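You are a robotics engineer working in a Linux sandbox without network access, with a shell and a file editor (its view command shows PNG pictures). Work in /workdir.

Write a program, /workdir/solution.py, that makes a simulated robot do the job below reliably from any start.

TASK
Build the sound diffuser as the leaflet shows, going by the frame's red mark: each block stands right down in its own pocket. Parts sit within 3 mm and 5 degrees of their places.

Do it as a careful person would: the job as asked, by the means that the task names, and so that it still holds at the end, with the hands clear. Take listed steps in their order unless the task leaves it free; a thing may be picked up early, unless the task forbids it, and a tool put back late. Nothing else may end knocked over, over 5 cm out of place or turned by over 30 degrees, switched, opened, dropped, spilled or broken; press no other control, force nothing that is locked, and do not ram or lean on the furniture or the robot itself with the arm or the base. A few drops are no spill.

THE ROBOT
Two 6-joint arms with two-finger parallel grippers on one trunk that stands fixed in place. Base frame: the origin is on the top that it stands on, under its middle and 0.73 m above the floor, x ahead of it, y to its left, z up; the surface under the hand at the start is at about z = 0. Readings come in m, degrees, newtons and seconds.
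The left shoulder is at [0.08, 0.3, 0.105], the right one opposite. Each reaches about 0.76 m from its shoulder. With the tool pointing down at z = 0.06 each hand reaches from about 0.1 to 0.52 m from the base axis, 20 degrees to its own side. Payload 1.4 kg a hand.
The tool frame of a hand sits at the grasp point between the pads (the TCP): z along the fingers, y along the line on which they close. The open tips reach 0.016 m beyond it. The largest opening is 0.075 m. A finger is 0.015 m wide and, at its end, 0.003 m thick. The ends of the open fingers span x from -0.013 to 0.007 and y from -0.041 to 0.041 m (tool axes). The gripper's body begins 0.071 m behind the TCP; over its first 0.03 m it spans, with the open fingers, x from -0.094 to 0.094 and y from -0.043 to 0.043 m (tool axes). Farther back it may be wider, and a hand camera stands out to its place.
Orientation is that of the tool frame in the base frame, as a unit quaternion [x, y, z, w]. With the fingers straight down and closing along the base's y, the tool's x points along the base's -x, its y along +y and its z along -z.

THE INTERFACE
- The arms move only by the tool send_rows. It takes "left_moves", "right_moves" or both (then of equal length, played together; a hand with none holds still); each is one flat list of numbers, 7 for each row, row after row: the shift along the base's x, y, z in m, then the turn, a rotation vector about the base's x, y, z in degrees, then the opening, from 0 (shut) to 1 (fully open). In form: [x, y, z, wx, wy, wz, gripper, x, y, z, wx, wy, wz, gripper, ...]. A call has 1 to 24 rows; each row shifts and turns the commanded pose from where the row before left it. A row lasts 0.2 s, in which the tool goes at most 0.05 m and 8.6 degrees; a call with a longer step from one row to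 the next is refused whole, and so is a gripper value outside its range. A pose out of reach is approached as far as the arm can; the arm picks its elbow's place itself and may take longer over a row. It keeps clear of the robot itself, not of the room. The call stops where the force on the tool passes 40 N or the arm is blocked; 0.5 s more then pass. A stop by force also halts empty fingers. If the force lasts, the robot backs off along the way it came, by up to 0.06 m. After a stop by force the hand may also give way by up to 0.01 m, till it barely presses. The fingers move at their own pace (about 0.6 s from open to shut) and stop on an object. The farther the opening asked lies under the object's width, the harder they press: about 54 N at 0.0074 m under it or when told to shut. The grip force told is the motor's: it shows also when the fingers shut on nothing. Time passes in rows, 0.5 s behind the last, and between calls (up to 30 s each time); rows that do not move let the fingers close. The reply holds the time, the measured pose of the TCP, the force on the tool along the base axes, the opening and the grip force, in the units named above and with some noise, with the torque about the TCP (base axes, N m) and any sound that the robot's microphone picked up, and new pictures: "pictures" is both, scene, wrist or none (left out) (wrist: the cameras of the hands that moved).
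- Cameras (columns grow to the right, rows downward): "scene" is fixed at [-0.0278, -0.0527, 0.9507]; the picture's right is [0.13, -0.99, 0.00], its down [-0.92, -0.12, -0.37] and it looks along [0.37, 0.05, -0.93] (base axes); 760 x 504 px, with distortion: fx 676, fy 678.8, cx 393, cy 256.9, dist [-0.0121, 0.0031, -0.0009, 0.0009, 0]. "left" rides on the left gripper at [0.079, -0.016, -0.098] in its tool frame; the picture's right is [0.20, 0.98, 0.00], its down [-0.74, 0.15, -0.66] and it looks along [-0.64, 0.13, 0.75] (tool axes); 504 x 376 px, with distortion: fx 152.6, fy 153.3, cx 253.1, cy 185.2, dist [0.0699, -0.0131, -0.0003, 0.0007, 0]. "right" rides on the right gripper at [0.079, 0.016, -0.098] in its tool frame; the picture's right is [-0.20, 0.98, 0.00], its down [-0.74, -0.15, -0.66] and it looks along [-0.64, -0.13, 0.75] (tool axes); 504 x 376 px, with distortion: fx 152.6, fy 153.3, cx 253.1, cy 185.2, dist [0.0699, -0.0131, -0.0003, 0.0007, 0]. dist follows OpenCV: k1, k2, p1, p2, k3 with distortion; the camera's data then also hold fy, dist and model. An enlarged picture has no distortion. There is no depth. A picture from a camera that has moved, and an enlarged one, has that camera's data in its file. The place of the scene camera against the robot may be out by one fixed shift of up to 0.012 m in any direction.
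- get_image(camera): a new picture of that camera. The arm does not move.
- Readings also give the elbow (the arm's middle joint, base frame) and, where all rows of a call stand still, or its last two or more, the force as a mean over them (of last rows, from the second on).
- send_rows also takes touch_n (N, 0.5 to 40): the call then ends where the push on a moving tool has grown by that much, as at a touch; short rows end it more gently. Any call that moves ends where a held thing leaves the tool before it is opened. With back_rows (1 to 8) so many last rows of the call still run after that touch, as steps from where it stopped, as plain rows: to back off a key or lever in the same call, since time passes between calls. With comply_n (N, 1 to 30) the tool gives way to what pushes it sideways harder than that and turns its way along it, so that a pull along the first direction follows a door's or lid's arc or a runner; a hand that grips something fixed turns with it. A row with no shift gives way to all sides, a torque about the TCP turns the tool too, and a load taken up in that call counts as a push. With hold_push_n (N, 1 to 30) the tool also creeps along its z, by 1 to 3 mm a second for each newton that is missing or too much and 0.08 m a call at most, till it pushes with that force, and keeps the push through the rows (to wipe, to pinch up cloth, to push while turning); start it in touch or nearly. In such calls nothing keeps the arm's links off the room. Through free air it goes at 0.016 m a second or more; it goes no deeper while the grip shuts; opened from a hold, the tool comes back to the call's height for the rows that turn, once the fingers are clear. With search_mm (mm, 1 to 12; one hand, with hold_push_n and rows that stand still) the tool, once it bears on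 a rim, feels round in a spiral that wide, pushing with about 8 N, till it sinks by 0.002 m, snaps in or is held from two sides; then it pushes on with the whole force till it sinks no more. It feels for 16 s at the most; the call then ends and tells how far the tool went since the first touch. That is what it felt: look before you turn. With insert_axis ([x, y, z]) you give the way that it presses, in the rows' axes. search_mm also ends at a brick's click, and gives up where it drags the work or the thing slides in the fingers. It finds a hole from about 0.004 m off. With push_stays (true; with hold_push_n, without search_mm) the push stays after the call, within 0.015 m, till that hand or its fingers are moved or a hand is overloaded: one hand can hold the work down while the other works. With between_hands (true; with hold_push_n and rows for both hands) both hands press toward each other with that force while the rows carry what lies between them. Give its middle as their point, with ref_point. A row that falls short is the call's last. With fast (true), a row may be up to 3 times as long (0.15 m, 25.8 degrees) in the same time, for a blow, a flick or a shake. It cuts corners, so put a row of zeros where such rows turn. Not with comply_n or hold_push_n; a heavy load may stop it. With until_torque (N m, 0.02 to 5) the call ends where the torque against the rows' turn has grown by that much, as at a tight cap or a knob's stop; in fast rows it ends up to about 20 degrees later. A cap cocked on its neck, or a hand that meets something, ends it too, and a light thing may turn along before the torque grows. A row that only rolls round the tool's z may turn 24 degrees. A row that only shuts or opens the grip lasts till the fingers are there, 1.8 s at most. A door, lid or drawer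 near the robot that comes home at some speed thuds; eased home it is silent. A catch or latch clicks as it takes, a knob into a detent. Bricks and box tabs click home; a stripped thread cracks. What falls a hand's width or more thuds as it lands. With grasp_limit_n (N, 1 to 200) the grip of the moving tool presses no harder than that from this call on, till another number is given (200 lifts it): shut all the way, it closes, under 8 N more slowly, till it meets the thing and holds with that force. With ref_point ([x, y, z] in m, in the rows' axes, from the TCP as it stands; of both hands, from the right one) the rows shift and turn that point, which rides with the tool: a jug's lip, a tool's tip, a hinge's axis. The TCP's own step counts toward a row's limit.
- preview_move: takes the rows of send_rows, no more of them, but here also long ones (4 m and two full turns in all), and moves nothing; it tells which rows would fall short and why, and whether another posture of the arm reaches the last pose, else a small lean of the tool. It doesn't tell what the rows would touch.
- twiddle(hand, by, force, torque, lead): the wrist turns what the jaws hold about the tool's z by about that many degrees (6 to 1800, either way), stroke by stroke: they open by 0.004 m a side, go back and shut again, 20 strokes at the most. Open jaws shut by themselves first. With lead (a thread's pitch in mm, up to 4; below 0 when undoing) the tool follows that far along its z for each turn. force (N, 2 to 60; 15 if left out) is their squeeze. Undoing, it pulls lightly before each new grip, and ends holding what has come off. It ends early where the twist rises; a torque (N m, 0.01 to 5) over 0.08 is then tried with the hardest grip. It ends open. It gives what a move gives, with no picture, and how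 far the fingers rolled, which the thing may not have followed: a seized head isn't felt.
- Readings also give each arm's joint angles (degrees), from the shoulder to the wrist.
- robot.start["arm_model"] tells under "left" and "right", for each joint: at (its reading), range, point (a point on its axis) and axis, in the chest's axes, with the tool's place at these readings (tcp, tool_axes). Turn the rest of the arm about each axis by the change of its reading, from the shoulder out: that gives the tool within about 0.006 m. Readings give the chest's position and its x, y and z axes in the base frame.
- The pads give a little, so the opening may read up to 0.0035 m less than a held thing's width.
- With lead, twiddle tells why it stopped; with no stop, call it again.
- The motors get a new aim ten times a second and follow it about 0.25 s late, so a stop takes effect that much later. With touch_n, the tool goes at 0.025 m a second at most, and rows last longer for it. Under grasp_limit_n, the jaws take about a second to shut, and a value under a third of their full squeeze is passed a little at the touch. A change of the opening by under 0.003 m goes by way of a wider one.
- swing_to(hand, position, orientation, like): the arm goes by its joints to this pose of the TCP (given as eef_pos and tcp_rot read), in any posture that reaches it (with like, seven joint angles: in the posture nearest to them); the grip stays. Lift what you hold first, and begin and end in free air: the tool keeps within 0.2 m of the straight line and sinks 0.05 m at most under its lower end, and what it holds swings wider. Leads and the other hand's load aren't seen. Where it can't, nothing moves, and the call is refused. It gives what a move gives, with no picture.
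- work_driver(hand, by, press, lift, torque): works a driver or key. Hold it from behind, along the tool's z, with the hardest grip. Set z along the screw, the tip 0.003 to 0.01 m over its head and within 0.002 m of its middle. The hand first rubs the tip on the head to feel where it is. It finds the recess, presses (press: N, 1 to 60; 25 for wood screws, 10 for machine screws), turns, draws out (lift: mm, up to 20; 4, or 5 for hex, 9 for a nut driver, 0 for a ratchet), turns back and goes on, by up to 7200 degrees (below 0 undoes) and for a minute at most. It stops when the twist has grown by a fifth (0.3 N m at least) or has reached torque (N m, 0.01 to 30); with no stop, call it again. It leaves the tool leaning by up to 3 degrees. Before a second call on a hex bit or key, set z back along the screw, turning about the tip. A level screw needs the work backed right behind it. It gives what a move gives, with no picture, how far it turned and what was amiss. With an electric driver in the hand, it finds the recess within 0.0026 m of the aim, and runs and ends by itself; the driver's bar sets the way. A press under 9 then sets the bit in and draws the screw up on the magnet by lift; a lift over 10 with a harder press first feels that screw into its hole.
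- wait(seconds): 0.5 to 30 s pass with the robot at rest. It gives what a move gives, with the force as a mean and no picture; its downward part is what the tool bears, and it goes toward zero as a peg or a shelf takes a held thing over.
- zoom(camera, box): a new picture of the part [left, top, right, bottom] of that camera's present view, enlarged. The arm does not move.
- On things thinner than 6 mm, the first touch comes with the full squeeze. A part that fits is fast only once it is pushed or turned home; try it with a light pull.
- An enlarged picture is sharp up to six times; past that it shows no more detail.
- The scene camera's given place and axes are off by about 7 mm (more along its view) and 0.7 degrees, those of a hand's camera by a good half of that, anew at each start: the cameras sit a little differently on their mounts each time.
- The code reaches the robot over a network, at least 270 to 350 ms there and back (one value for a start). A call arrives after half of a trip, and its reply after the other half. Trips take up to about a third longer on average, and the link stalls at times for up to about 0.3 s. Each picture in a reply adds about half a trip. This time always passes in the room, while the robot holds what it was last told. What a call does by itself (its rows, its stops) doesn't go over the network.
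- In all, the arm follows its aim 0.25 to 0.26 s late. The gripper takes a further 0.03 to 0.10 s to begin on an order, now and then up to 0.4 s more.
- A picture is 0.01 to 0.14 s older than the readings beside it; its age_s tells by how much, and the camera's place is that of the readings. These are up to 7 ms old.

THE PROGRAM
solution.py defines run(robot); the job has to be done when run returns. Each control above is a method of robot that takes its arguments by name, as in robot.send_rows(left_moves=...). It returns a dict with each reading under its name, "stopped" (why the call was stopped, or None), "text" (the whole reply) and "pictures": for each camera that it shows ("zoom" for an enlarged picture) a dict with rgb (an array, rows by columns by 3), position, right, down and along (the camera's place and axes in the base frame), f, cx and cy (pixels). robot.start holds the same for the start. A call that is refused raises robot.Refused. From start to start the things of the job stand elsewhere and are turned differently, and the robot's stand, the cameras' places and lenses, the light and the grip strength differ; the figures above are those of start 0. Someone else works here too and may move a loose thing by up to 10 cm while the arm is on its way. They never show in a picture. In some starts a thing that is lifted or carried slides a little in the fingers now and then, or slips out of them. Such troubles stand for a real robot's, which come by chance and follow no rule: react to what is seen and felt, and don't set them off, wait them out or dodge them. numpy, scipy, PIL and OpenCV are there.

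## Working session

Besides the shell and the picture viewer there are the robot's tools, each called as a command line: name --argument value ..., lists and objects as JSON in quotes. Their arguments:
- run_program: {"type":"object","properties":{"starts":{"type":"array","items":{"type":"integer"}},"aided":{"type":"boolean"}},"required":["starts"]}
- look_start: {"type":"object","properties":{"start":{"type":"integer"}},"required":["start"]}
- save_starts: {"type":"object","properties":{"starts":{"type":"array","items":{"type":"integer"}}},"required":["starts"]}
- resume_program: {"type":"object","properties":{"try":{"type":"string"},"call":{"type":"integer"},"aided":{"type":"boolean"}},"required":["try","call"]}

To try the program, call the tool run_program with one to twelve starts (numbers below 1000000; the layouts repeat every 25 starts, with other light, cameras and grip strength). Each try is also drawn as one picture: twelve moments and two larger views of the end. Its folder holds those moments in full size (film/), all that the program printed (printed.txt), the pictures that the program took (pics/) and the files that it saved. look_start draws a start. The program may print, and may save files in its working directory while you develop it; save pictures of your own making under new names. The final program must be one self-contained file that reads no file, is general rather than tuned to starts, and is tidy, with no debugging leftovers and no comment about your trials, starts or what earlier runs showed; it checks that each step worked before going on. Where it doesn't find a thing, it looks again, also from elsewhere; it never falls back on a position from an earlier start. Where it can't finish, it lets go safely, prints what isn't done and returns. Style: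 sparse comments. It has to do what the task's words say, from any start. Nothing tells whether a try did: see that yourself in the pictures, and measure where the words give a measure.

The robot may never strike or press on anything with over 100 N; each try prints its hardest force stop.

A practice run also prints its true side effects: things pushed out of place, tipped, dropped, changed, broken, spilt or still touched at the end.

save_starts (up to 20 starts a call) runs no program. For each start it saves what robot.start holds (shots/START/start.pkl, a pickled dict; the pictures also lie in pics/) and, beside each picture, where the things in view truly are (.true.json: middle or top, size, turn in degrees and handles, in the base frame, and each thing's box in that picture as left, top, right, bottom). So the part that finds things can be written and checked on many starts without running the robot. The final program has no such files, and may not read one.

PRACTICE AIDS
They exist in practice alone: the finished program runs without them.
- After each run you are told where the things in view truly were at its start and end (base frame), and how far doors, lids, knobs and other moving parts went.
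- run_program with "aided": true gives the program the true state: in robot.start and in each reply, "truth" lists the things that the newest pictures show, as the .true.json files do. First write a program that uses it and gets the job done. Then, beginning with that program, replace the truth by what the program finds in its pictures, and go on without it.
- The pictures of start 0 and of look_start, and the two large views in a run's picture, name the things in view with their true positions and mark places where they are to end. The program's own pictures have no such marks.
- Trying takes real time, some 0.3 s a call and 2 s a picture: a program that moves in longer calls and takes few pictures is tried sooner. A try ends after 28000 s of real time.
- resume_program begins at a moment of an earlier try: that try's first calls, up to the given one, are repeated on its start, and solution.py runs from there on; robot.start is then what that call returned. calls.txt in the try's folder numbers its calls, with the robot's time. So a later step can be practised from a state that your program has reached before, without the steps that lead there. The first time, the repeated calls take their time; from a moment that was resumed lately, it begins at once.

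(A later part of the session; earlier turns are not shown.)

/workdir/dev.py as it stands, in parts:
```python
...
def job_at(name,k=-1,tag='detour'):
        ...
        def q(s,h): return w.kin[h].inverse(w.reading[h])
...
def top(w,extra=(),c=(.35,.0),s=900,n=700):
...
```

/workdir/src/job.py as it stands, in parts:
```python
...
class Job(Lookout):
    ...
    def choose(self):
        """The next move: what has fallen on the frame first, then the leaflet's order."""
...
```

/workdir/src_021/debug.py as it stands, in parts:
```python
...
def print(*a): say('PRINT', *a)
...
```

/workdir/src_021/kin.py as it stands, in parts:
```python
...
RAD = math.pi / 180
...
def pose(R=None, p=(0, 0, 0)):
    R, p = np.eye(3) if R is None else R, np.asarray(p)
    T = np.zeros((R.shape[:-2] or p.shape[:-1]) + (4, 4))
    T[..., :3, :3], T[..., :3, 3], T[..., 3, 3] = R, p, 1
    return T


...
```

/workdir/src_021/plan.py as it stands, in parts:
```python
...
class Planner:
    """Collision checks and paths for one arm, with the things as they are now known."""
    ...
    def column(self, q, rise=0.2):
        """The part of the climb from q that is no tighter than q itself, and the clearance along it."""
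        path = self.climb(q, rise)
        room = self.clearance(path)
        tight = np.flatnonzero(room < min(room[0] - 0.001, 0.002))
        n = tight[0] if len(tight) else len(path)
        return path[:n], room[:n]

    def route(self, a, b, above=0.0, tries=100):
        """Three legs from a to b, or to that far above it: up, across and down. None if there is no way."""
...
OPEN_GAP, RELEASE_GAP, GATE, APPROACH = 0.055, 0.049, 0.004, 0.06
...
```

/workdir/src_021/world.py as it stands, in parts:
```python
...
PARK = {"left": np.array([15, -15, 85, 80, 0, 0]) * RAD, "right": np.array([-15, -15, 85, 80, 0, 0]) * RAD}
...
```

```bash
cd /workdir && cat src/world.py dev.py t70.py tro.sh t54.py t69.py
```

```text
# ---------------------------------------------------------------- what is known

SLACK, IN_POCKET = spread(0.25, 0.9), spread([0.2, 0.2, 1], [0.5, 0.5, 0.2])
PARK = {"left": np.array([15, -15, 85, 80, 0, 0]) * RAD, "right": np.array([-15, -15, 85, 80, 0, 0]) * RAD}
SURE, SEEN, GONE, MARGIN = 0.75, 0.45, 0.3, 0.08
HERE = np.eye(4)


class Trouble(Exception):
    """A step did not work out; the work goes on from a fresh look."""


class Thing:
    """T is the pose in the axes of the parent: the room, a hand's name or the frame."""

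    def __init__(self, kind, index):
        self.kind, self.index = kind, index
        self.T, self.parent, self.pocket = HERE, None, None
        self.known = False
        self.score = self.failures = self.misses = 0


class World:
    """A Kalman filter over the arms' and cameras' errors and the poses of all things."""

    def __init__(self, start):
        self.kin = {h: Kinematics(start["arm_model"][h], np.array(start["chest position"])) for h in HANDS}
        self.reading = {h: read_pose(start, h) for h in HANDS}
        self.eye = {h: inv(self.reading[h]) @ camera_pose(start["pictures"][h]) for h in HANDS}
        self.tint = {camera: table_tint(pic["rgb"]) for camera, pic in start["pictures"].items()}
        self.size = 0
        self.joints, self.base, self.mount, self.slack = ({h: self.claim(n) for h in HANDS} for n in (5, 6, 6, 6))
        self.mount["scene"] = self.claim(6)
        self.frame = Thing(FRAME, self.claim(6))
        self.blocks = [Thing(kind, self.claim(6)) for kind in range(4) for _ in range(4)]
        self.fingers = {h: Thing(FINGERS, self.claim(6)) for h in HANDS}
        self.leaflets, self.zones = [], []
        self.sightings, self.mishaps = {h: 0 for h in HANDS}, {h: [] for h in HANDS}
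        self.x, self.P = np.zeros(self.size), np.zeros((self.size, self.size))
        self.restart(self.mount["scene"], spread(0.8, 10))
        for h in HANDS:
            self.restart(self.joints[h], np.array([0.5, 0.7, 2.5, 2.5, 2.2]) * RAD)
            self.restart(self.base[h], spread(0.8, [9, 7, 6]))
            self.restart(self.mount[h], spread(0.45, [3, 3, 5]))
            self.set(self.fingers[h], np.eye(4), spread(0.4, 0.5), h)

    def claim(self, n):
        self.size += n
        return np.arange(self.size - n, self.size)

    def restart(self, index, sigma):
        self.P[index], self.P[:, index] = 0, 0
        self.P[index, index] = np.square(sigma)

    def loosen(self, thing, sigma):
        self.P[thing.index, thing.index] += np.square(sigma)

    def set(self, thing, T, sigma, parent=None, pocket=None):
        thing.T, thing.parent, thing.known, thing.pocket = T, parent, True, pocket
        self.x[thing.index] = 0
        self.restart(thing.index, sigma)

    def forget(self, thing):
        """Its last place is kept as a hint for the search."""
        self.set(thing, self.pose(thing), spread(0, 0))
        thing.known = False

    def things(self):
        return [t for t in [self.frame] + self.blocks if t.known]

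    def load(self, hand):
        return next((b for b in self.blocks if b.parent == hand), None)

    def parked(self, hand):
        return apart(self.reading[hand], self.kin[hand].forward(PARK[hand]))[0] < 0.03

    def calibrated(self, hand):
        return self.sightings[hand] >= 2

    def foot(self, hand):
        return np.r_[self.kin[hand].base, 0]

    def stand(self, hand):
        return nudged(np.eye(4), self.x[self.base[hand]], self.foot(hand))

    def tool_at(self, hand, q):
        """The true pose of the tool at these motor angles."""
        return self.stand(hand) @ self.kin[hand].forward(q + np.r_[0, self.x[self.joints[hand]]])

    def angles(self, hand, T, room=2 * RAD):
        """The motor angles that bring the tool to T, or None."""
        kin = self.kin[hand]
        q = kin.inverse(inv(self.stand(hand)) @ T)
        q[1:] -= self.x[self.joints[hand]]
        return q if kin.room(q) >= room else None

    def tool(self, hand, reading=None):
        q = self.kin[hand].inverse(self.reading[hand] if reading is None else reading)
        return nudged(self.tool_at(hand, q), self.x[self.slack[hand]])

    def motor_pose(self, hand, T):
        """The reading at which the tool would truly be at T, near the present posture."""
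        q = self.angles(hand, nudged(T, -self.x[self.slack[hand]]), -RAD)
        if q is None:
            raise Trouble("out of reach")
        return self.kin[hand].forward(q)

    def mounted(self, hand):
        return self.eye[hand] @ nudged(np.eye(4), self.x[self.mount[hand]])

    def camera(self, pic):
        if pic.camera == "scene":
            return nudged(pic.told, self.x[self.mount["scene"]])
        return self.tool(pic.camera, pic.reading) @ self.mounted(pic.camera)

    def local(self, thing):
        return nudged(thing.T, self.x[thing.index])

    def pose(self, thing):
        if thing.parent is None:
            return self.local(thing)
        return (self.tool(thing.parent) if thing.parent in HANDS else self.pose(thing.parent)) @ self.local(thing)

    def depends(self, item):
        """The entries of the state that a hand, the scene camera or a thing hangs on."""
        if item is None:
            return np.zeros(0, int)
        if item in HANDS:
            return np.r_[self.joints[item], self.base[item], self.slack[item], self.mount[item]]
        return self.mount[item] if item == "scene" else np.r_[item.index, self.depends(item.parent)]

    def solids(self, without=()):
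        return ([(FINE[t.kind].boxes, self.pose(t)) for t in self.things() if t not in without]
                + [(LEAFLET[None], T) for T in self.leaflets])

    def corners(self, block):
        return apply(self.pose(block), CORNERS * FINE[block.kind].bounds[1])

    def rests(self, kind, T):
        """Whether a block could be at T: in touch with something, but not sunk into it."""
        solids = self.solids()

        def room(pts):
            return min(pts[:, Z].min(), *(box_distance(pts[:, None], S, boxes.transpose(1, 0, 2)).min()
                                          for boxes, S in solids))

        return room(apply(T, np.r_[0.75 * block_points(kind), [[0, 0, 0]]])) > 0 and room(apply(T, block_points(kind))) < 0.007

    def vacant(self, kind):
        taken = [b.pocket for b in self.blocks]
        return [(r, c) for r in range(4) for c in range(4) if PATTERN[r][c] == kind and (r, c) not in taken]

    def stands_in(self, block, pocket):
        T = inv(self.pose(self.frame) @ pocket_pose(*pocket)) @ self.pose(block)
        return np.linalg.norm(T[:2, 3]) < 0.008 and -0.012 < T[Z, 3] < 0.006 and abs(T[2, 2]) > math.cos(9 * RAD)

    def count_in(self, block):
        """Takes a block that is found in a pocket of its kind as placed."""
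        for pocket in self.vacant(block.kind) * (block.pocket is None):
            if self.stands_in(block, pocket):
                self.set(block, pocket_pose(*pocket), IN_POCKET, self.frame, pocket)

    def new_posture(self, hand):
        """Forgets the play that the joints had at the last posture."""
        self.x[self.slack[hand]] = 0
        self.restart(self.slack[hand], SLACK)

    def link(self, pic, thing):
        """How the thing seems to turn and shift in the picture with each entry of the state."""
        T, A = self.pose(thing), np.zeros((6, self.size))
        for i in np.union1d(self.depends(pic.camera), self.depends(thing)):
            self.x[i] += 1e-6
            S = pic.T @ inv(self.camera(pic)) @ self.pose(thing)
            self.x[i] -= 1e-6
            D = S[:3, :3] @ T[:3, :3].T
            A[:, i] = np.r_[D[2, 1], D[0, 2], D[1, 0], S[:3, 3] - T[:3, 3]] / 1e-6
        return A

    def trial(self, pic, thing, P, solids):
        """The score, the share in view, and the state and its doubt after a fit that starts from the doubt P."""
        held, before = thing.parent == pic.camera, self.x.copy()
        for _ in range(2):
            T, A = self.pose(thing), self.link(pic, thing)
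            doubt = A @ P @ A.T + 1e-12 * np.eye(6)
            agreement, nudge, H, pull = pic.fit(thing.kind, T, doubt, solids, held)
            score, shown = pic.judge(thing.kind, nudged(T, nudge), solids, held)
            gain = P @ A.T @ np.linalg.inv(np.eye(6) + H @ doubt)
            self.x = self.x + gain @ pull
            pic.T = self.camera(pic)
            if score < GONE or np.abs(nudge / spread(1, 5)).max() < 1:
                break
        x, self.x, P = self.x, before, P - gain @ H @ A @ P
        pic.T = self.camera(pic)
        return agreement, score, shown, x, (P + P.T) / 2

    def sight(self, pic, thing, upsets=(), least=SEEN):
        """Fits the thing to the picture and learns from it; upsets tell how far it may have been shifted.
        True if it is seen, False if it is not there, None if the picture cannot tell."""
        solids = [] if thing.kind == FINGERS else self.solids([thing])
        pic.T, thing.score = self.camera(pic), 0
        glimpse = 0.08 if thing is self.frame else 0.15
        if pic.judge(thing.kind, self.pose(thing), solids, thing.parent == pic.camera)[1] < glimpse:
            return None
        best = self.trial(pic, thing, self.P, solids)
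        for upset in upsets:
            if best[0] < SURE:
                P = self.P.copy()
                P[thing.index, thing.index] += np.square(upset)
                other = self.trial(pic, thing, P, solids)
                if other[0] > best[0] + MARGIN and other[1] > max(least + MARGIN, best[1] - 0.02) and other[2] > 0.25:
                    best = other
        _, thing.score, shown, x, P = best
        if thing.score < least or shown < glimpse:
            return False if thing.score < GONE and shown > 0.6 else None
        self.x, self.P = x, P
        pic.T = self.camera(pic)
        return True


def read_pose(reply, hand):
    return pose(Rotation.from_quat(reply[hand + "_tcp_rot"]).as_matrix(), reply[hand + "_eef_pos"])
# dev: everything but the job
import pickle, json, time, glob, sys
for _f in ('kin','model','see','world','find','plan','move','job'): exec(compile(open(f'/workdir/src/{_f}.py').read(),_f,'exec'))
np.set_printoptions(precision=3,suppress=True,linewidth=220)
KN={'short block':0,'medium block':1,'long block':2,'extra long block':3,'diffuser frame':4}
def bodies_of(things):
    return [(KN[t['name']],pose(turns(Z,(t['yaw']+90)*RAD),[*t['centre'][:2],0 if 'frame' in t['name'] else t['centre'][2]])) for t in things if t['name'] in KN]
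def montage(ims,cols,path,scale=1.0):
    h=max(i.shape[0] for i in ims); w=max(i.shape[1] for i in ims)
    M=np.zeros(((len(ims)+cols-1)//cols*h,cols*w,3),np.uint8)
    for k,i in enumerate(ims): M[k//cols*h:k//cols*h+i.shape[0],k%cols*w:k%cols*w+i.shape[1]]=i
    if scale!=1: M=cv2.resize(M,None,fx=scale,fy=scale,interpolation=cv2.INTER_AREA)
    cv2.imwrite(path,M[...,::-1])
def draw(P,bodies,z=1,mask=True):
    im=cv2.resize(P.rgb,None,fx=z,fy=z,interpolation=cv2.INTER_CUBIC)
    if mask: cv2.drawContours(im,cv2.findContours(cv2.resize(P.usable.astype('u1'),None,fx=z,fy=z),cv2.RETR_LIST,cv2.CHAIN_APPROX_NONE)[0],-1,(255,0,255),1)
    sol=[(FINE[k].boxes,T) for k,T in bodies]
    for k,T in bodies:
        pts=apply(T,FINE[k].at); px,d=P.project(pts[P.unhidden(pts,sol)])
        for u in px[(d>.02)&(np.abs(px).max(1)<2000)]: cv2.circle(im,tuple(int(v) for v in ((u+.5)*z-.5)*16),10,(0,255,0) if k<5 else (0,0,255),-1,cv2.LINE_AA,4)
    return im
def mkpic(w,h,p,reading,gap):
    return Picture(p,h,w.tint[h]) if h=='scene' else Picture(p,h,w.tint[h],reading,inv(w.mounted(h)),gap)
def load_run(name):
    st,L=pickle.load(open(f'/workdir/runs/{name}/log.pkl','rb'))
    return st,L
def restore(st,snap):
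    w=World(st); w.x=snap['x'].copy(); w.P=snap['P'].astype(float); w.P=(w.P+w.P.T)/2; w.leaflets=snap['leaflets']; w.zones=snap['zones']; w.reading=dict(snap['reading']); w.sightings=dict(snap['sightings'])
    for t,(T,par,known,pocket) in zip([w.frame]+w.blocks,snap['things']):
        t.T,t.parent,t.known,t.pocket=T,w.frame if par=='frame' else par,known,pocket
    return w
def rawpic(L,n):
    p=dict([l for l in L if l[0]=='call' and l[1]==n][0][4]['pic']); p['rgb']=cv2.imdecode(p['rgb'],1); return p
def at_look(st,L,n):
    l=[l for l in L if l[0]=='look' and l[1]==n][0]; w=restore(st,l[3]); P=mkpic(w,l[2],rawpic(L,n),w.reading[l[2]],l[4]); P.T=w.camera(P); return w,P
def bodies(w): return [(t.kind,w.pose(t)) for t in w.things()]
def truth0(st,L):
    tr={}
    for t in st.get('truth') or []: tr[(t['name'],*np.round(t['centre'],2))]=t
    for l in L:
        if l[0]=='pick': break
        if l[0]=='call':
            for t in l[4].get('truth') or []: tr[(t['name'],*np.round(t['centre'],2))]=t
    return bodies_of(tr.values())
def job_at(name,k=-1,tag='detour'):
    st,L=load_run(name); l=[l for l in L if l[0]==tag][k]; w=restore(st,l[3])
    j=Job.__new__(Job); j.world=w; j.eyes=[]
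    d=[l for l in L if l[0]=='detour']
    if d: j.spots,j.bare=d[0][4],d[0][5]
    class A:
        world=w
        def allows(s,h,c): return Planner(w,h,OPEN_GAP).own_room(np.array(c)).min()>0
        def q(s,h): return w.kin[h].inverse(w.reading[h])
    j.arms=A(); return j,w,st,L
def top(w,extra=(),c=(.35,.0),s=900,n=700):
    im=np.full((n,n,3),255,np.uint8)
    def P(p): return np.c_[n/2-(p[:,1]-c[1])*s,n/2-(p[:,0]-c[0])*s].astype(np.int32)
    cols=[(220,200,120),(0,140,140),(230,110,20),(90,50,20),(60,60,60)]
    for T,b in [(T,LEAFLET) for T in w.leaflets]:
        q=apply(T,(b[0]+b[1])/2+CORNERS*(b[1]-b[0])/2); cv2.polylines(im,[cv2.convexHull(P(q[q[:,2]>-.01]))],1,(150,150,255),1)
    for t in w.things():
        b=FINE[t.kind].bounds; cv2.fillConvexPoly(im,cv2.convexHull(P(apply(w.pose(t),(b[0]+b[1])/2+CORNERS*(b[1]-b[0])/2))),cols[t.kind])
    for h in HANDS: cv2.circle(im,tuple(P(w.foot(h)[None])[0].tolist()),int(.036*s),(0,0,0),1)
    for pts in extra:
        for u,z in zip(P(pts),pts[:,2]): cv2.circle(im,tuple(u.tolist()),1,(255,int(np.clip(z*1500,0,255)),255) if z>.04 else (255,0,0),-1)
    return im
exec(open('dev.py').read())
j,w,st,L=job_at('022_start122'); b=w.blocks[0]; T=w.pose(b)
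print([np.round(apply(S,LEAFLET*[0,1,0])*1000) for S in w.leaflets],T[:3,3],w.foot('left'))
import collections
print(collections.Counter(re.sub(r'[-\d.]+','#',l[4]['text'])[:150] for l in L[-400:] if l[0]=='call' and l[2]=='preview_move'))
G=j.slides(b); print(len(G),[np.round((w.pose(w.frame)@g[0])[:2,3]*1000).tolist() for g in G])
near=[o for o in w.blocks if not o.pocket and o is not b and apart(w.pose(o),T)[0]<NEAR]; print([(o.kind,np.round(w.pose(o)[:3,3]*1000)) for o in near])
for without in ([],near,[o for o in w.blocks if not o.pocket and o is not b]):
    t=time.time(); m=best_slide(j.arms,b,j.slides(b,without),without); print(len(without),m and (m[0],m[1].gap,m[1].q/RAD,m[2].pose(w)[:3,3]),time.time()-t)
cv2.imwrite('m.png',top(w,c=(.4,.1),s=1200)[...,::-1])
#!/bin/bash
for d in runs/$1_start*; do echo "== $d: $(grep -c '^PICK' $d/log.txt) picks, $(grep -c "'touch_n': 8" $d/log.txt) descents; $(grep '^PRINT' $d/log.txt | cut -c7-90 | sed 's/row [0-9]* ([a-z]* hand)//; s/the block //' | sort | uniq -c | sort -rn | awk '{$1=$1};1' | tr '\n' ';')"; done
exec(open('dev.py').read())
ims=[]
for s in (3,11,14,22,0,2,12):
    j,w,st,L=job_at(f'014_start{s}')
    for h in HANDS: w.reading[h]=w.kin[h].forward(PARK[h])
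    for k in range(5):
        t=time.time(); m=j.choose()
        if not m: print(s,'none',round(time.time()-t)); break
        h,a,e=m; b=a.anchor; slide=e.hold is not a.hold
        print(s,h,f'b{w.blocks.index(b)}',(w.pose(b)[:3,3]*1000).round(),'->',e.pocket or (e.pose(w)[:3,3]*1000).round(),f'slide {a.gap}' if slide else '',(a.q/RAD).round(),'tool z',a.tool(w)[:3,2].round(2),'room',Planner(w,h,a.gap,None,[b]).clearance([a.q]).round(3),round(time.time()-t,1),'s')
        if e.pocket: break
        w.set(b,e.pose(w),spread(1,1))
    im=top(w,c=(.3,w.pose(w.frame)[1,3]),s=620,n=520); cv2.putText(im,str(s),(5,20),0,.7,(0,0,0),2); ims.append(im)
montage(ims,4,'m.png',.75)
for s,k in ((69,0),(62,0),(52,0)):
    j,w,st,L=job_at(f'019_start{s}',k)
    for h in HANDS: w.reading[h]=w.kin[h].forward(PARK[h])
    t=time.time(); m=j.choose(); h,a,e=m; b=a.anchor
    print(s,h,(w.pose(b)[:3,3]*1000).round(),'->',e.pocket or (e.pose(w)[:3,3]*1000).round(),'slide',a.gap,a.hold[:3,2].round(2),a.hold[:3,3],Planner(w,h,a.gap,None,[b]).clearance([a.q]).round(3),round(time.time()-t,1),'s')
exec(open('dev.py').read())
st,L=load_run(sys.argv[1]); last=set()
for l in L:
    if l[0]=='call':
        for t in l[4].get('truth') or []:
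            c=np.array(t['centre'])
            if t['name']==sys.argv[2] and eval(sys.argv[3]):
                k=tuple(np.round(c*1000).tolist())
                if k not in last: last.add(k); print(l[1],k,t.get('size'),t.get('yaw'))
```

```bash
cd /workdir && for f in $(grep -l "hold_push_n" runs/02[0-2]_start*/log.txt runs/019_start*/log.txt); do echo "== $f"; grep -B3 -A1 "hold_push_n" $f | grep -v "see \|look" | cut -c1-230 | head -24; grep -A0 "^SLIDE\|^SLID" $f | head; done | head -150
```

```text
== runs/020_start59/log.txt
  #117 t198 l 3 {'touch_n': 12}  tcp [457.0, 298.0, 59.0] miss [-0.4, 0.1, 2.6] F [0.4, -0.9, 0.1] gap 0.0 
  #118 t200 l 2 {'touch_n': 12}  tcp [458.0, 298.0, 49.0] miss [0.6, -0.2, 2.2] F [0.2, -0.5, 2.9] gap 0.0 
  #119 t205 l 25 {'hold_push_n': 4, 'insert_axis': [0, 0, -1]}  tcp [458.0, 298.0, 48.0] miss [0.0, 0.0, -0.3] F [1.6, -0.2, 4.4] gap 0.0 
  #120 t209 l 17 {'hold_push_n': 4, 'insert_axis': [0, 0, -1]}  tcp [532.0, 273.0, 48.0] miss [-11.6, 6.1, -0.9] F [-5.9, 1.7, 3.7] gap 0.0 
  #121 t211 l 5   tcp [542.0, 272.0, 58.0] miss [9.3, -0.8, -19.1] F [-4.9, -0.1, -0.9] gap 0.0 
SLIDE to [550.0, 264.0, 15.0]
--
SLID False [548.0, 269.0, 15.0]
== runs/020_start75/log.txt
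  #348 t381 l 3 {'touch_n': 12}  tcp [159.0, 293.0, 81.0] miss [-0.2, 1.2, 0.0] F [-0.2, -1.1, 0.2] gap 0.0 
  #349 t382 l 2 {'touch_n': 12}  tcp [160.0, 292.0, 72.0] miss [0.6, 0.1, 0.9] F [0.8, 0.4, 1.0] gap 0.0 
  #350 t388 l 25 {'hold_push_n': 4, 'insert_axis': [0, 0, -1]}  tcp [160.0, 292.0, 72.0] miss [0.2, 0.0, -0.5] F [0.2, -0.6, 6.1] gap 0.0 
  #351 t391 l 12 {'hold_push_n': 4, 'insert_axis': [0, 0, -1]}  tcp [189.0, 264.0, 71.0] miss [-19.8, 13.7, -0.9] F [-1.8, 2.2, 4.9] gap 0.0 
  #352 t393 l 5   tcp [208.0, 252.0, 91.0] miss [19.1, -13.0, -9.8] F [-0.4, 0.1, -0.3] gap 0.0 
SLIDE to [190.0, 224.0, 28.0]
--
SLIDE to [210.0, 244.0, 28.0]
--
SLID False [209.0, 245.0, 28.0]
== runs/020_start87/log.txt
  #101 t188 l 3 {'touch_n': 12}  tcp [49.0, -86.0, 58.0] miss [-0.9, -1.1, 1.6] F [0.3, -0.3, 1.2] gap 0.0 
  #102 t190 l 2 {'touch_n': 12}  tcp [50.0, -85.0, 49.0] miss [0.2, -0.2, 2.2] F [0.1, 1.3, 1.1] gap 0.0 
  #103 t195 l 25 {'hold_push_n': 4, 'insert_axis': [0, 0, -1]}  tcp [47.0, -88.0, 48.0] miss [-3.1, -2.6, -0.5] F [0.9, 0.6, 4.4] gap 0.0 
  #104 t198 l 9 {'hold_push_n': 4, 'insert_axis': [0, 0, -1]}  tcp [74.0, -64.0, 47.0] miss [-2.9, -10.9, -1.5] F [-0.2, -2.9, 4.0] gap 0.0 
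  #105 t199 l 5   tcp [78.0, -49.0, 58.0] miss [3.8, 15.0, -19.2] F [0.3, 0.2, -0.4] gap 0.0 
SLIDE to [90.0, -46.0, 15.0]
--
SLID False [88.0, -44.0, 15.0]
--
SLIDE to [190.0, -266.0, 28.0]
--
SLID False [190.0, -266.0, 28.0]
== runs/021_start82/log.txt
  #128 t262 l 3 {'touch_n': 12}  tcp [518.0, 308.0, 57.0] miss [1.6, 0.7, 0.9] F [-0.5, -0.2, 0.4] gap 0.0 
  #129 t263 l 2 {'touch_n': 12}  tcp [517.0, 307.0, 47.0] miss [0.9, 0.1, 1.1] F [-0.4, -0.4, 0.6] gap 0.0 
  #130 t268 l 25 {'hold_push_n': 4, 'insert_axis': [0, 0, -1]}  tcp [534.0, 307.0, 39.0] miss [16.1, -0.1, -7.1] F [-0.2, 0.4, 2.3] gap 0.0 
  #131 t274 l 23 {'hold_push_n': 4, 'insert_axis': [0, 0, -1]}  tcp [432.0, 269.0, 39.0] miss [19.7, -1.5, 1.3] F [2.6, 0.8, 5.0] gap 0.0 
  #132 t275 l 5   tcp [407.0, 271.0, 41.0] miss [-23.5, 2.1, -29.0] F [1.3, 0.3, 1.5] gap 0.0 
SLIDE to [390.0, 269.0, 15.0]
--
SLID False [388.0, 272.0, 15.0]
== runs/022_start102/log.txt
  #205 t357 l 3 {'touch_n': 12}  tcp [148.0, 390.0, 81.0] miss [-1.2, 0.9, -1.2] F [-0.1, 0.2, 0.4] gap 0.0 
  #206 t358 l 2 {'touch_n': 12}  tcp [150.0, 389.0, 73.0] miss [0.9, 0.3, 0.8] F [0.3, 1.0, 3.1] gap 0.0 
  #207 t364 l 25 {'hold_push_n': 4, 'insert_axis': [0, 0, -1]}  tcp [149.0, 390.0, 73.0] miss [-0.4, 0.8, 0.0] F [-0.9, -1.0, 5.1] gap 0.0 
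  #208 t367 l 12 {'hold_push_n': 4, 'insert_axis': [0, 0, -1]}  tcp [159.0, 347.0, 72.0] miss [-4.2, 10.9, -0.4] F [-0.3, 1.9, 5.1] gap 0.0 
  #209 t369 l 5   tcp [162.0, 336.0, 93.0] miss [3.6, -10.9, -9.3] F [-0.1, 0.0, -0.3] gap 0.0 
SLIDE to [170.0, 241.0, 28.0]
--
SLIDE to [170.0, 321.0, 27.0]
--
SLID False [169.0, 322.0, 28.0]
--
SLIDE to [170.0, 281.0, 28.0]
--
SLID False [170.0, 282.0, 28.0]
== runs/022_start106/log.txt
  #110 t241 l 3 {'touch_n': 12}  tcp [363.0, 186.0, 59.0] miss [0.4, 1.9, 2.3] F [-0.3, 0.6, 1.0] gap 0.0 
  #111 t242 l 2 {'touch_n': 12}  tcp [363.0, 185.0, 48.0] miss [-0.1, 0.7, 1.7] F [-0.5, 0.8, 3.4] gap 0.0 
  #112 t248 l 25 {'hold_push_n': 4, 'insert_axis': [0, 0, -1]}  tcp [363.0, 185.0, 48.0] miss [0.4, 0.2, -0.2] F [-0.1, -0.5, 5.1] gap 0.0 
  #113 t250 l 9 {'hold_push_n': 4, 'insert_axis': [0, 0, -1]}  tcp [390.0, 218.0, 48.0] miss [3.2, -6.6, -0.3] F [-1.9, -2.2, 4.8] gap 0.0 
  #114 t252 l 5   tcp [386.0, 224.0, 66.0] miss [-4.7, 5.3, -11.8] F [-3.2, 0.5, -1.2] gap 0.0 
SLIDE to [390.0, 229.0, 15.0]
--
SLID False [390.0, 229.0, 15.0]
== runs/022_start109/log.txt
  #127 t286 l 3 {'touch_n': 12}  tcp [455.0, 298.0, 60.0] miss [0.4, -0.2, 3.3] F [-0.6, -0.2, 0.5] gap 0.0 
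  #128 t287 l 2 {'touch_n': 12}  tcp [455.0, 297.0, 48.0] miss [0.9, -0.8, 1.8] F [-2.9, -0.2, -1.0] gap 0.0 
  #129 t292 l 25 {'hold_push_n': 4, 'insert_axis': [0, 0, -1]}  tcp [456.0, 297.0, 48.0] miss [0.2, 0.2, -0.5] F [1.1, -0.3, 5.2] gap 0.0 
  #130 t295 l 11 {'hold_push_n': 4, 'insert_axis': [0, 0, -1]}  tcp [495.0, 275.0, 47.0] miss [-8.7, 7.2, -0.9] F [-4.0, 1.8, 3.9] gap 0.0 
  #131 t297 l 5   tcp [504.0, 271.0, 64.0] miss [8.7, -4.1, -12.8] F [1.2, 0.6, 0.2] gap 0.0 
SLIDE to [510.0, 263.0, 15.0]
--
SLID False [510.0, 267.0, 15.0]
== runs/022_start111/log.txt
  #128 t265 l 3 {'touch_n': 12}  tcp [578.0, 195.0, 58.0] miss [1.0, 1.1, 1.8] F [-0.5, 0.7, 0.2] gap 0.0 
  #129 t267 l 2 {'touch_n': 12}  tcp [579.0, 195.0, 47.0] miss [1.9, 1.2, 0.8] F [-4.7, 1.7, 0.1] gap 0.0 
  #130 t273 l 25 {'hold_push_n': 4, 'insert_axis': [0, 0, -1]}  tcp [587.0, 193.0, 41.0] miss [8.0, -1.9, -5.5] F [-1.2, 0.5, 3.8] gap 0.0 
  #131 t278 l 23 {'hold_push_n': 4, 'insert_axis': [0, 0, -1]}  tcp [485.0, 158.0, 39.0] miss [20.9, -3.4, -1.4] F [2.4, -0.2, 5.8] gap 0.0 
  #132 t280 l 5   tcp [463.0, 163.0, 42.0] miss [-22.2, 4.8, -27.9] F [0.9, 0.2, -0.1] gap 0.0 
SLIDE to [450.0, 163.0, 15.0]
--
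SLID False [447.0, 164.0, 15.0]
== runs/022_start114/log.txt
  #152 t277 l 3 {'touch_n': 12}  tcp [552.0, 263.0, 54.0] miss [1.2, 0.2, 0.2] F [-3.7, -0.1, 0.7] gap 0.0 
  #153 t278 l 2 {'touch_n': 12}  tcp [553.0, 261.0, 47.0] miss [2.2, -1.7, 3.3] F [2.0, -0.7, 1.1] gap 0.0 
  #154 t284 l 25 {'hold_push_n': 4, 'insert_axis': [0, 0, -1]}  tcp [567.0, 259.0, 43.0] miss [14.5, -2.2, -4.6] F [0.9, -0.8, 3.5] gap 0.0 
  #155 t289 l 22 {'hold_push_n': 4, 'insert_axis': [0, 0, -1]}  tcp [468.0, 211.0, 42.0] miss [16.7, 1.0, -1.0] F [1.4, 0.9, 4.9] gap 0.0 
  #156 t291 l 5   tcp [445.0, 214.0, 44.0] miss [-23.8, 2.9, -28.3] F [0.7, 0.0, 1.8] gap 0.0 
SLIDE to [430.0, 201.0, 15.0]
--
SLID False [427.0, 204.0, 15.0]
== runs/022_start121/log.txt
  #139 t304 l 3 {'touch_n': 12}  tcp [537.0, 197.0, 59.0] miss [0.1, 0.6, 2.9] F [0.3, 0.0, 1.2] gap 0.0 
  #140 t305 l 2 {'touch_n': 12}  tcp [537.0, 197.0, 49.0] miss [-0.2, 0.0, 2.8] F [0.0, -0.7, 0.4] gap 0.0 
  #141 t310 l 25 {'hold_push_n': 4, 'insert_axis': [0, 0, -1]}  tcp [551.0, 197.0, 47.0] miss [14.2, 0.3, -2.7] F [1.1, -0.1, 3.4] gap 0.0 
  #142 t316 l 23 {'hold_push_n': 4, 'insert_axis': [0, 0, -1]}  tcp [442.0, 140.0, 18.0] miss [9.7, -9.8, -29.1] F [0.0, 1.5, 3.2] gap 0.0 
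  #143 t318 l 5   tcp [416.0, 152.0, 25.0] miss [-26.3, 11.6, -21.8] F [-0.4, 1.1, -1.2] gap 0.0 
SLIDE to [410.0, 150.0, 14.0]
--
SLID False [408.0, 152.0, 14.0]
== runs/019_start50/log.txt
  #186 t304 l 3 {'touch_n': 12}  tcp [157.0, 285.0, 81.0] miss [1.5, -0.6, -0.4] F [0.5, 1.2, 1.0] gap 0.0 
  #187 t305 l 2 {'touch_n': 6} TOUCH tcp [156.0, 285.0, 74.0] miss [0.5, 0.0, 5.1] F [0.2, 0.3, 0.1] gap 0.0 
  #188 t311 l 25 {'hold_push_n': 4, 'insert_axis': [0, 0, -1]}  tcp [156.0, 285.0, 73.0] miss [0.3, -0.1, -1.0] F [0.7, -0.7, 7.2] gap 0.0 
  #189 t314 l 10 {'hold_push_n': 4, 'insert_axis': [0, 0, -1]}  tcp [183.0, 283.0, 72.0] miss [-22.0, 7.3, -0.8] F [-3.9, -1.0, 4.5] gap 0.0 
  #190 t315 l 5   tcp [205.0, 275.0, 93.0] miss [21.7, -7.5, -9.2] F [0.1, -0.6, -0.6] gap 0.0 
--
  #511 t849 l 3 {'touch_n': 12}  tcp [259.0, 111.0, 88.0] miss [1.5, 0.9, 1.9] F [0.1, -0.5, 1.1] gap 0.0 
  #512 t850 l 2 {'touch_n': 6}  tcp [258.0, 111.0, 73.0] miss [-0.0, 0.9, -0.1] F [-0.4, 0.2, 0.7] gap 0.0 
  #513 t856 l 25 {'hold_push_n': 4, 'insert_axis': [0, 0, -1]}  tcp [266.0, 104.0, 62.0] miss [8.1, -7.2, -11.1] F [-1.2, 0.7, 4.6] gap 0.0 
  #514 t860 l 14 {'hold_push_n': 4, 'insert_axis': [0, 0, -1]}  tcp [235.0, 181.0, 29.0] miss [-7.2, 7.4, -29.8] F [0.1, 0.5, 2.0] gap 0.0 
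  #515 t861 l 5   tcp [234.0, 182.0, 55.0] miss [-0.7, 0.7, -4.1] F [0.5, 0.3, -0.4] gap 0.0 
--
  #554 t952 r 3 {'touch_n': 12}  tcp [308.0, -27.0, 87.0] miss [-0.7, 1.0, 1.2] F [1.3, -0.4, 1.0] gap 0.0 
  #555 t953 r 2 {'touch_n': 6}  tcp [309.0, -28.0, 74.0] miss [-0.1, 0.5, 1.0] F [0.9, 0.8, 0.2] gap 0.0 
  #556 t959 r 25 {'hold_push_n': 4, 'insert_axis': [0, 0, -1]}  tcp [310.0, -23.0, 66.0] miss [0.9, 4.6, -7.9] F [-1.3, -1.2, 4.8] gap 0.0 
  #557 t964 r 19 {'hold_push_n': 4, 'insert_axis': [0, 0, -1]}  tcp [311.0, -133.0, 23.0] miss [-0.4, -2.9, -41.6] F [-0.9, -0.3, 1.3] gap 0.0 
  #558 t965 r 3   tcp [308.0, -134.0, 30.0] miss [-3.2, -0.2, -3.4] F [0.0, -0.2, 0.3] gap 0.0 
SLIDE to [210.0, 276.0, 28.0]
--
SLID True [177.0, 283.0, 28.0]
--
SLIDE to [230.0, 176.0, 29.0]
--
SLID False [230.0, 177.0, 32.0]
--
SLIDE to [310.0, -144.0, 29.0]
--
== runs/019_start51/log.txt
  #441 t780 r 3 {'touch_n': 12}  tcp [214.0, -37.0, 78.0] miss [-0.7, -2.5, -0.6] F [-1.1, -2.1, -1.9] gap 0.0 
  #442 t782 r 2 {'touch_n': 6}  tcp [215.0, -35.0, 66.0] miss [0.5, 0.1, 0.5] F [-0.7, -0.5, 0.3] gap 0.0 
  #443 t788 r 25 {'hold_push_n': 4, 'insert_axis': [0, 0, -1]}  tcp [216.0, -35.0, 64.0] miss [0.7, 0.2, -2.6] F [-0.7, 0.6, 5.2] gap 0.0 
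  #444 t792 r 18 {'hold_push_n': 4, 'insert_axis': [0, 0, -1]}  tcp [118.0, -14.0, 32.0] miss [-0.9, -0.4, -31.7] F [-1.1, -0.5, 0.8] gap 0.0 
  #445 t794 r 5   tcp [118.0, -16.0, 58.0] miss [0.2, -1.9, -3.7] F [0.6, -0.5, -0.8] gap 0.0 
SLIDE to [110.0, -16.0, 26.0]
--
SLID True [109.0, -17.0, 26.0]
== runs/019_start52/log.txt
  #196 t357 l 3 {'touch_n': 12}  tcp [145.0, 290.0, 81.0] miss [0.6, 0.1, -0.3] F [0.9, -0.3, 0.3] gap 0.0 
  #197 t359 l 2 {'touch_n': 6} TOUCH tcp [145.0, 290.0, 73.0] miss [0.1, 0.7, 4.5] F [0.1, 0.2, 1.0] gap 0.0 
  #198 t364 l 25 {'hold_push_n': 4, 'insert_axis': [0, 0, -1]}  tcp [145.0, 290.0, 73.0] miss [0.1, 0.1, -0.5] F [0.6, -2.4, 7.3] gap 0.0 
  #199 t368 l 14 {'hold_push_n': 4, 'insert_axis': [0, 0, -1]}  tcp [155.0, 225.0, 63.0] miss [0.7, 2.4, -9.0] F [-0.3, 0.7, -0.2] gap 0.0 
  #200 t370 l 5   tcp [155.0, 223.0, 93.0] miss [-0.1, -1.3, -0.2] F [0.4, -1.3, 0.1] gap 0.0 
--
  #210 t382 l 3 {'touch_n': 12}  tcp [145.0, 288.0, 83.0] miss [1.0, -0.5, 0.7] F [0.9, -0.5, 1.4] gap 0.0 
  #211 t384 l 2 {'touch_n': 6} TOUCH tcp [144.0, 288.0, 73.0] miss [-0.0, -0.6, 4.2] F [0.6, 0.3, -0.1] gap 0.0 
  #212 t390 l 25 {'hold_push_n': 4, 'insert_axis': [0, 0, -1]}  tcp [144.0, 288.0, 72.0] miss [0.5, 0.3, -0.6] F [-0.4, -0.1, 5.2] gap 0.0 
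  #213 t393 l 14 {'hold_push_n': 4, 'insert_axis': [0, 0, -1]}  tcp [154.0, 223.0, 63.0] miss [-1.0, 2.3, -9.7] F [0.0, 0.8, 0.7] gap 0.0 
```

```bash
cd /workdir && python3 t70.py
```

```text
[array([[ 514., -237.,    0.],
       [ 523.,  183.,    0.]]), array([[467., 290.,   0.],
       [462., 710.,   0.]])] [0.58  0.241 0.015] [0.06 0.3  0.  ]
Counter({'every row is in reach': 3, 'right hand would fall short: row #, #, #, #, #, #, #, #, #, # (row #: the arm would meet the other arm; short by # m and # degrees; no clear posture r': 1, 'left hand would fall short: row #, #, #, #, #, #, #, #, # (row #: the arm would meet the other arm; short by # m and # degrees; another posture of the': 1, 'left hand would fall short: row #, #, #, #, #, #, #, #, #, # (row #: the arm would meet the other arm; short by # m and # degrees; no clear posture re': 1})
1 [[470.0, 218.0]]
[(3, array([377., 231.,  53.])), (3, array([466., 168.,  52.]))]
0 None 0.030289888381958008
2 None 0.24289345741271973
12 ('left', 0, array([-13.113,  34.098,  88.373,  18.633, -30.074, -32.843]), array([0.45 , 0.218, 0.015])) 0.24064946174621582
```

```bash
cd /workdir && grep -n "^PICK\|^PRINT\|^DETOUR\|   detour\|^SEARCH\|^FORGET" runs/022_start121/log.txt | cut -c1-200 | tail -60; cat > t71.py <<'E'
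exec(open('dev.py').read())
j,w,st,L=job_at('022_start121',-1,'pick')
for b in w.blocks:
    if not b.pocket: print(w.blocks.index(b),b.known,w.pose(b))
cv2.imwrite('m.png',top(w,c=(.3,.1),s=1100)[...,::-1])
t=time.time(); m=j.choose(); print(time.time()-t)
h,a,e=m; print(h,a.q/RAD,j.arms.q(h)/RAD,e.pose(w)[:3,3])
P=Planner(w,h,OPEN_GAP); c,r=P.column(a.q); print(r)
c,r=Planner(w,h,OPEN_GAP,None,[a.anchor]).column(a.q); print(r)
print(P.column(j.arms.q(h))[1])
print(P.route(j.arms.q(h),a.q,APPROACH) is not None,P.route(PARK[h],a.q,APPROACH) is not None)
E
python3 t71.py
```

```text
419:SEARCH [0.28557603 0.17707546 0.04010319]
429:PICK right b11 [446.0, -206.0, 40.0] lean 10 q [14.0, 27.0, 81.0, 62.0, -0.0, 3.0] cost 0.0 cpu 75
465:PICK right b9 [398.0, -338.0, 40.0] lean 20 q [-6.0, 5.0, 110.0, 45.0, 1.0, 5.0] cost 0.2 cpu 78
501:PICK right b10 [319.0, 109.0, 40.0] lean 20 q [56.0, 41.0, 60.0, 64.0, -14.0, -39.0] cost 0.2 cpu 81
514:PRINT long block: stopped in row 7 (right hand): the held thing left the tool; the commanded pose is now the measured one
515:FORGET b10 [322.0, 107.0, 128.0]
518:SEARCH [0.32175003 0.10695409 0.12768473]
524:FORGET b15 [489.0, 57.0, 53.0]
546:PICK left b10 [315.0, 98.0, 40.0] lean 20 q [-35.0, 5.0, 110.0, 53.0, 15.0, 42.0] cost 0.2 cpu 99
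559:PRINT long block: stopped in row 7 (left hand): the held thing left the tool; the commanded pose is now the measured one
560:FORGET b10 [317.0, 94.0, 130.0]
563:SEARCH [0.31683967 0.09383361 0.12996254]
571:PICK left b10 [312.0, 105.0, 40.0] lean 30 q [-29.0, -1.0, 118.0, 45.0, 24.0, 45.0] cost 0.6 cpu 101
608:DETOUR [('b8', [261.0, 180.0, 21.0])]
609:   detour b8
610:PICK left b8 [261.0, 180.0, 21.0] lean 64 q [-22.0, 34.0, 93.0, 80.0, 6.0, -17.0] cost 2.3 cpu 104
633:PICK right b8 [371.0, -251.0, 40.0] lean 0 q [5.0, 16.0, 97.0, 67.0, -1.0, 35.0] cost 0.2 cpu 105
647:PRINT long block: stopped in row 9 (right hand): the held thing left the tool; the commanded pose is now the measured one
648:FORGET b8 [369.0, -174.0, 137.0]
651:SEARCH [ 0.36916856 -0.17366738  0.13668571]
660:DETOUR [('b8', [291.0, -216.0, 21.0])]
661:   detour b8
662:PICK right b8 [291.0, -216.0, 21.0] lean 52 q [-13.0, 25.0, 114.0, 67.0, -30.0, 46.0] cost 2.0 cpu 108
687:PICK right b8 [371.0, -247.0, 40.0] lean 0 q [15.0, 15.0, 98.0, 67.0, -1.0, -48.0] cost 0.2 cpu 109
724:PICK right b12 [220.0, -314.0, 53.0] lean 10 q [-9.0, -26.0, 128.0, 74.0, 8.0, 66.0] cost 0.0 cpu 112
760:PICK right b13 [129.0, -29.0, 53.0] lean 10 q [76.0, 0.0, 109.0, 62.0, 2.0, 15.0] cost 0.0 cpu 115
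796:PICK right b14 [463.0, -300.0, 52.0] lean 10 q [-0.0, 28.0, 74.0, 68.0, 0.0, 7.0] cost 0.0 cpu 118
831:DETOUR [('b15', [470.0, 38.0, 38.0])]
832:   detour b15
833:PICK right b15 [470.0, 38.0, 38.0] lean 130 q [35.0, 56.0, 43.0, 57.0, -17.0, -0.0] cost 3.1 cpu 120
835:PRINT extra long block: no clear way
838:DETOUR [('b15', [470.0, 38.0, 38.0])]
839:   detour b15
840:PICK right b15 [470.0, 38.0, 38.0] lean 130 q [35.0, 56.0, 43.0, 57.0, -17.0, -0.0] cost 6.1 cpu 121
842:PRINT extra long block: no clear way
845:DETOUR [('b15', [470.0, 38.0, 38.0])]
846:   detour b15
847:PICK right b15 [470.0, 38.0, 38.0] lean 130 q [35.0, 56.0, 43.0, 57.0, -17.0, -0.0] cost 9.1 cpu 122
849:PRINT extra long block: no clear way
852:DETOUR [('b15', [470.0, 38.0, 38.0])]
853:   detour b15
854:PICK right b15 [470.0, 38.0, 38.0] lean 130 q [35.0, 56.0, 43.0, 57.0, -17.0, -0.0] cost 12.1 cpu 123
856:PRINT extra long block: no clear way
859:DETOUR [('b15', [470.0, 38.0, 38.0])]
860:   detour b15
861:PICK right b15 [470.0, 38.0, 38.0] lean 130 q [35.0, 56.0, 43.0, 57.0, -17.0, -0.0] cost 15.1 cpu 123
863:PRINT extra long block: no clear way
866:DETOUR [('b15', [470.0, 38.0, 38.0])]
867:   detour b15
868:PICK right b15 [470.0, 38.0, 38.0] lean 130 q [35.0, 56.0, 43.0, 57.0, -17.0, -0.0] cost 18.1 cpu 124
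870:PRINT extra long block: no clear way
873:DETOUR [('b15', [470.0, 38.0, 38.0])]
874:   detour b15
875:PICK right b15 [470.0, 38.0, 38.0] lean 130 q [35.0, 56.0, 43.0, 57.0, -17.0, -0.0] cost 21.1 cpu 125
877:PRINT extra long block: no clear way
880:DETOUR [('b15', [470.0, 38.0, 38.0])]
881:   detour b15
882:PICK right b15 [470.0, 38.0, 38.0] lean 130 q [35.0, 56.0, 43.0, 57.0, -17.0, -0.0] cost 24.1 cpu 125
884:PRINT extra long block: no clear way
888:PRINT Not in their pockets: extra long
15 True [[-0.355 -0.639  0.682  0.47 ]
 [ 0.012  0.727  0.687  0.038]
 [-0.935  0.252 -0.251  0.038]
 [ 0.     0.     0.     1.   ]]
0.20849204063415527
right [ 34.764  56.367  42.653  57.196 -16.932  -0.083] [42.278 -4.017 92.789 82.345  5.292 43.593] [ 0.13  -0.01   0.021]
[0.006 0.004]
[0.008 0.008 0.008 0.011 0.014 0.019 0.024 0.03  0.036 0.043 0.05  0.056 0.062 0.069 0.157 0.159 0.162 0.164 0.165 0.167 0.168]
[0.048 0.058 0.147 0.148 0.149 0.151 0.152 0.154 0.155 0.156 0.157 0.159 0.16  0.161 0.162 0.163 0.164 0.163 0.163 0.164 0.164]
False False
```

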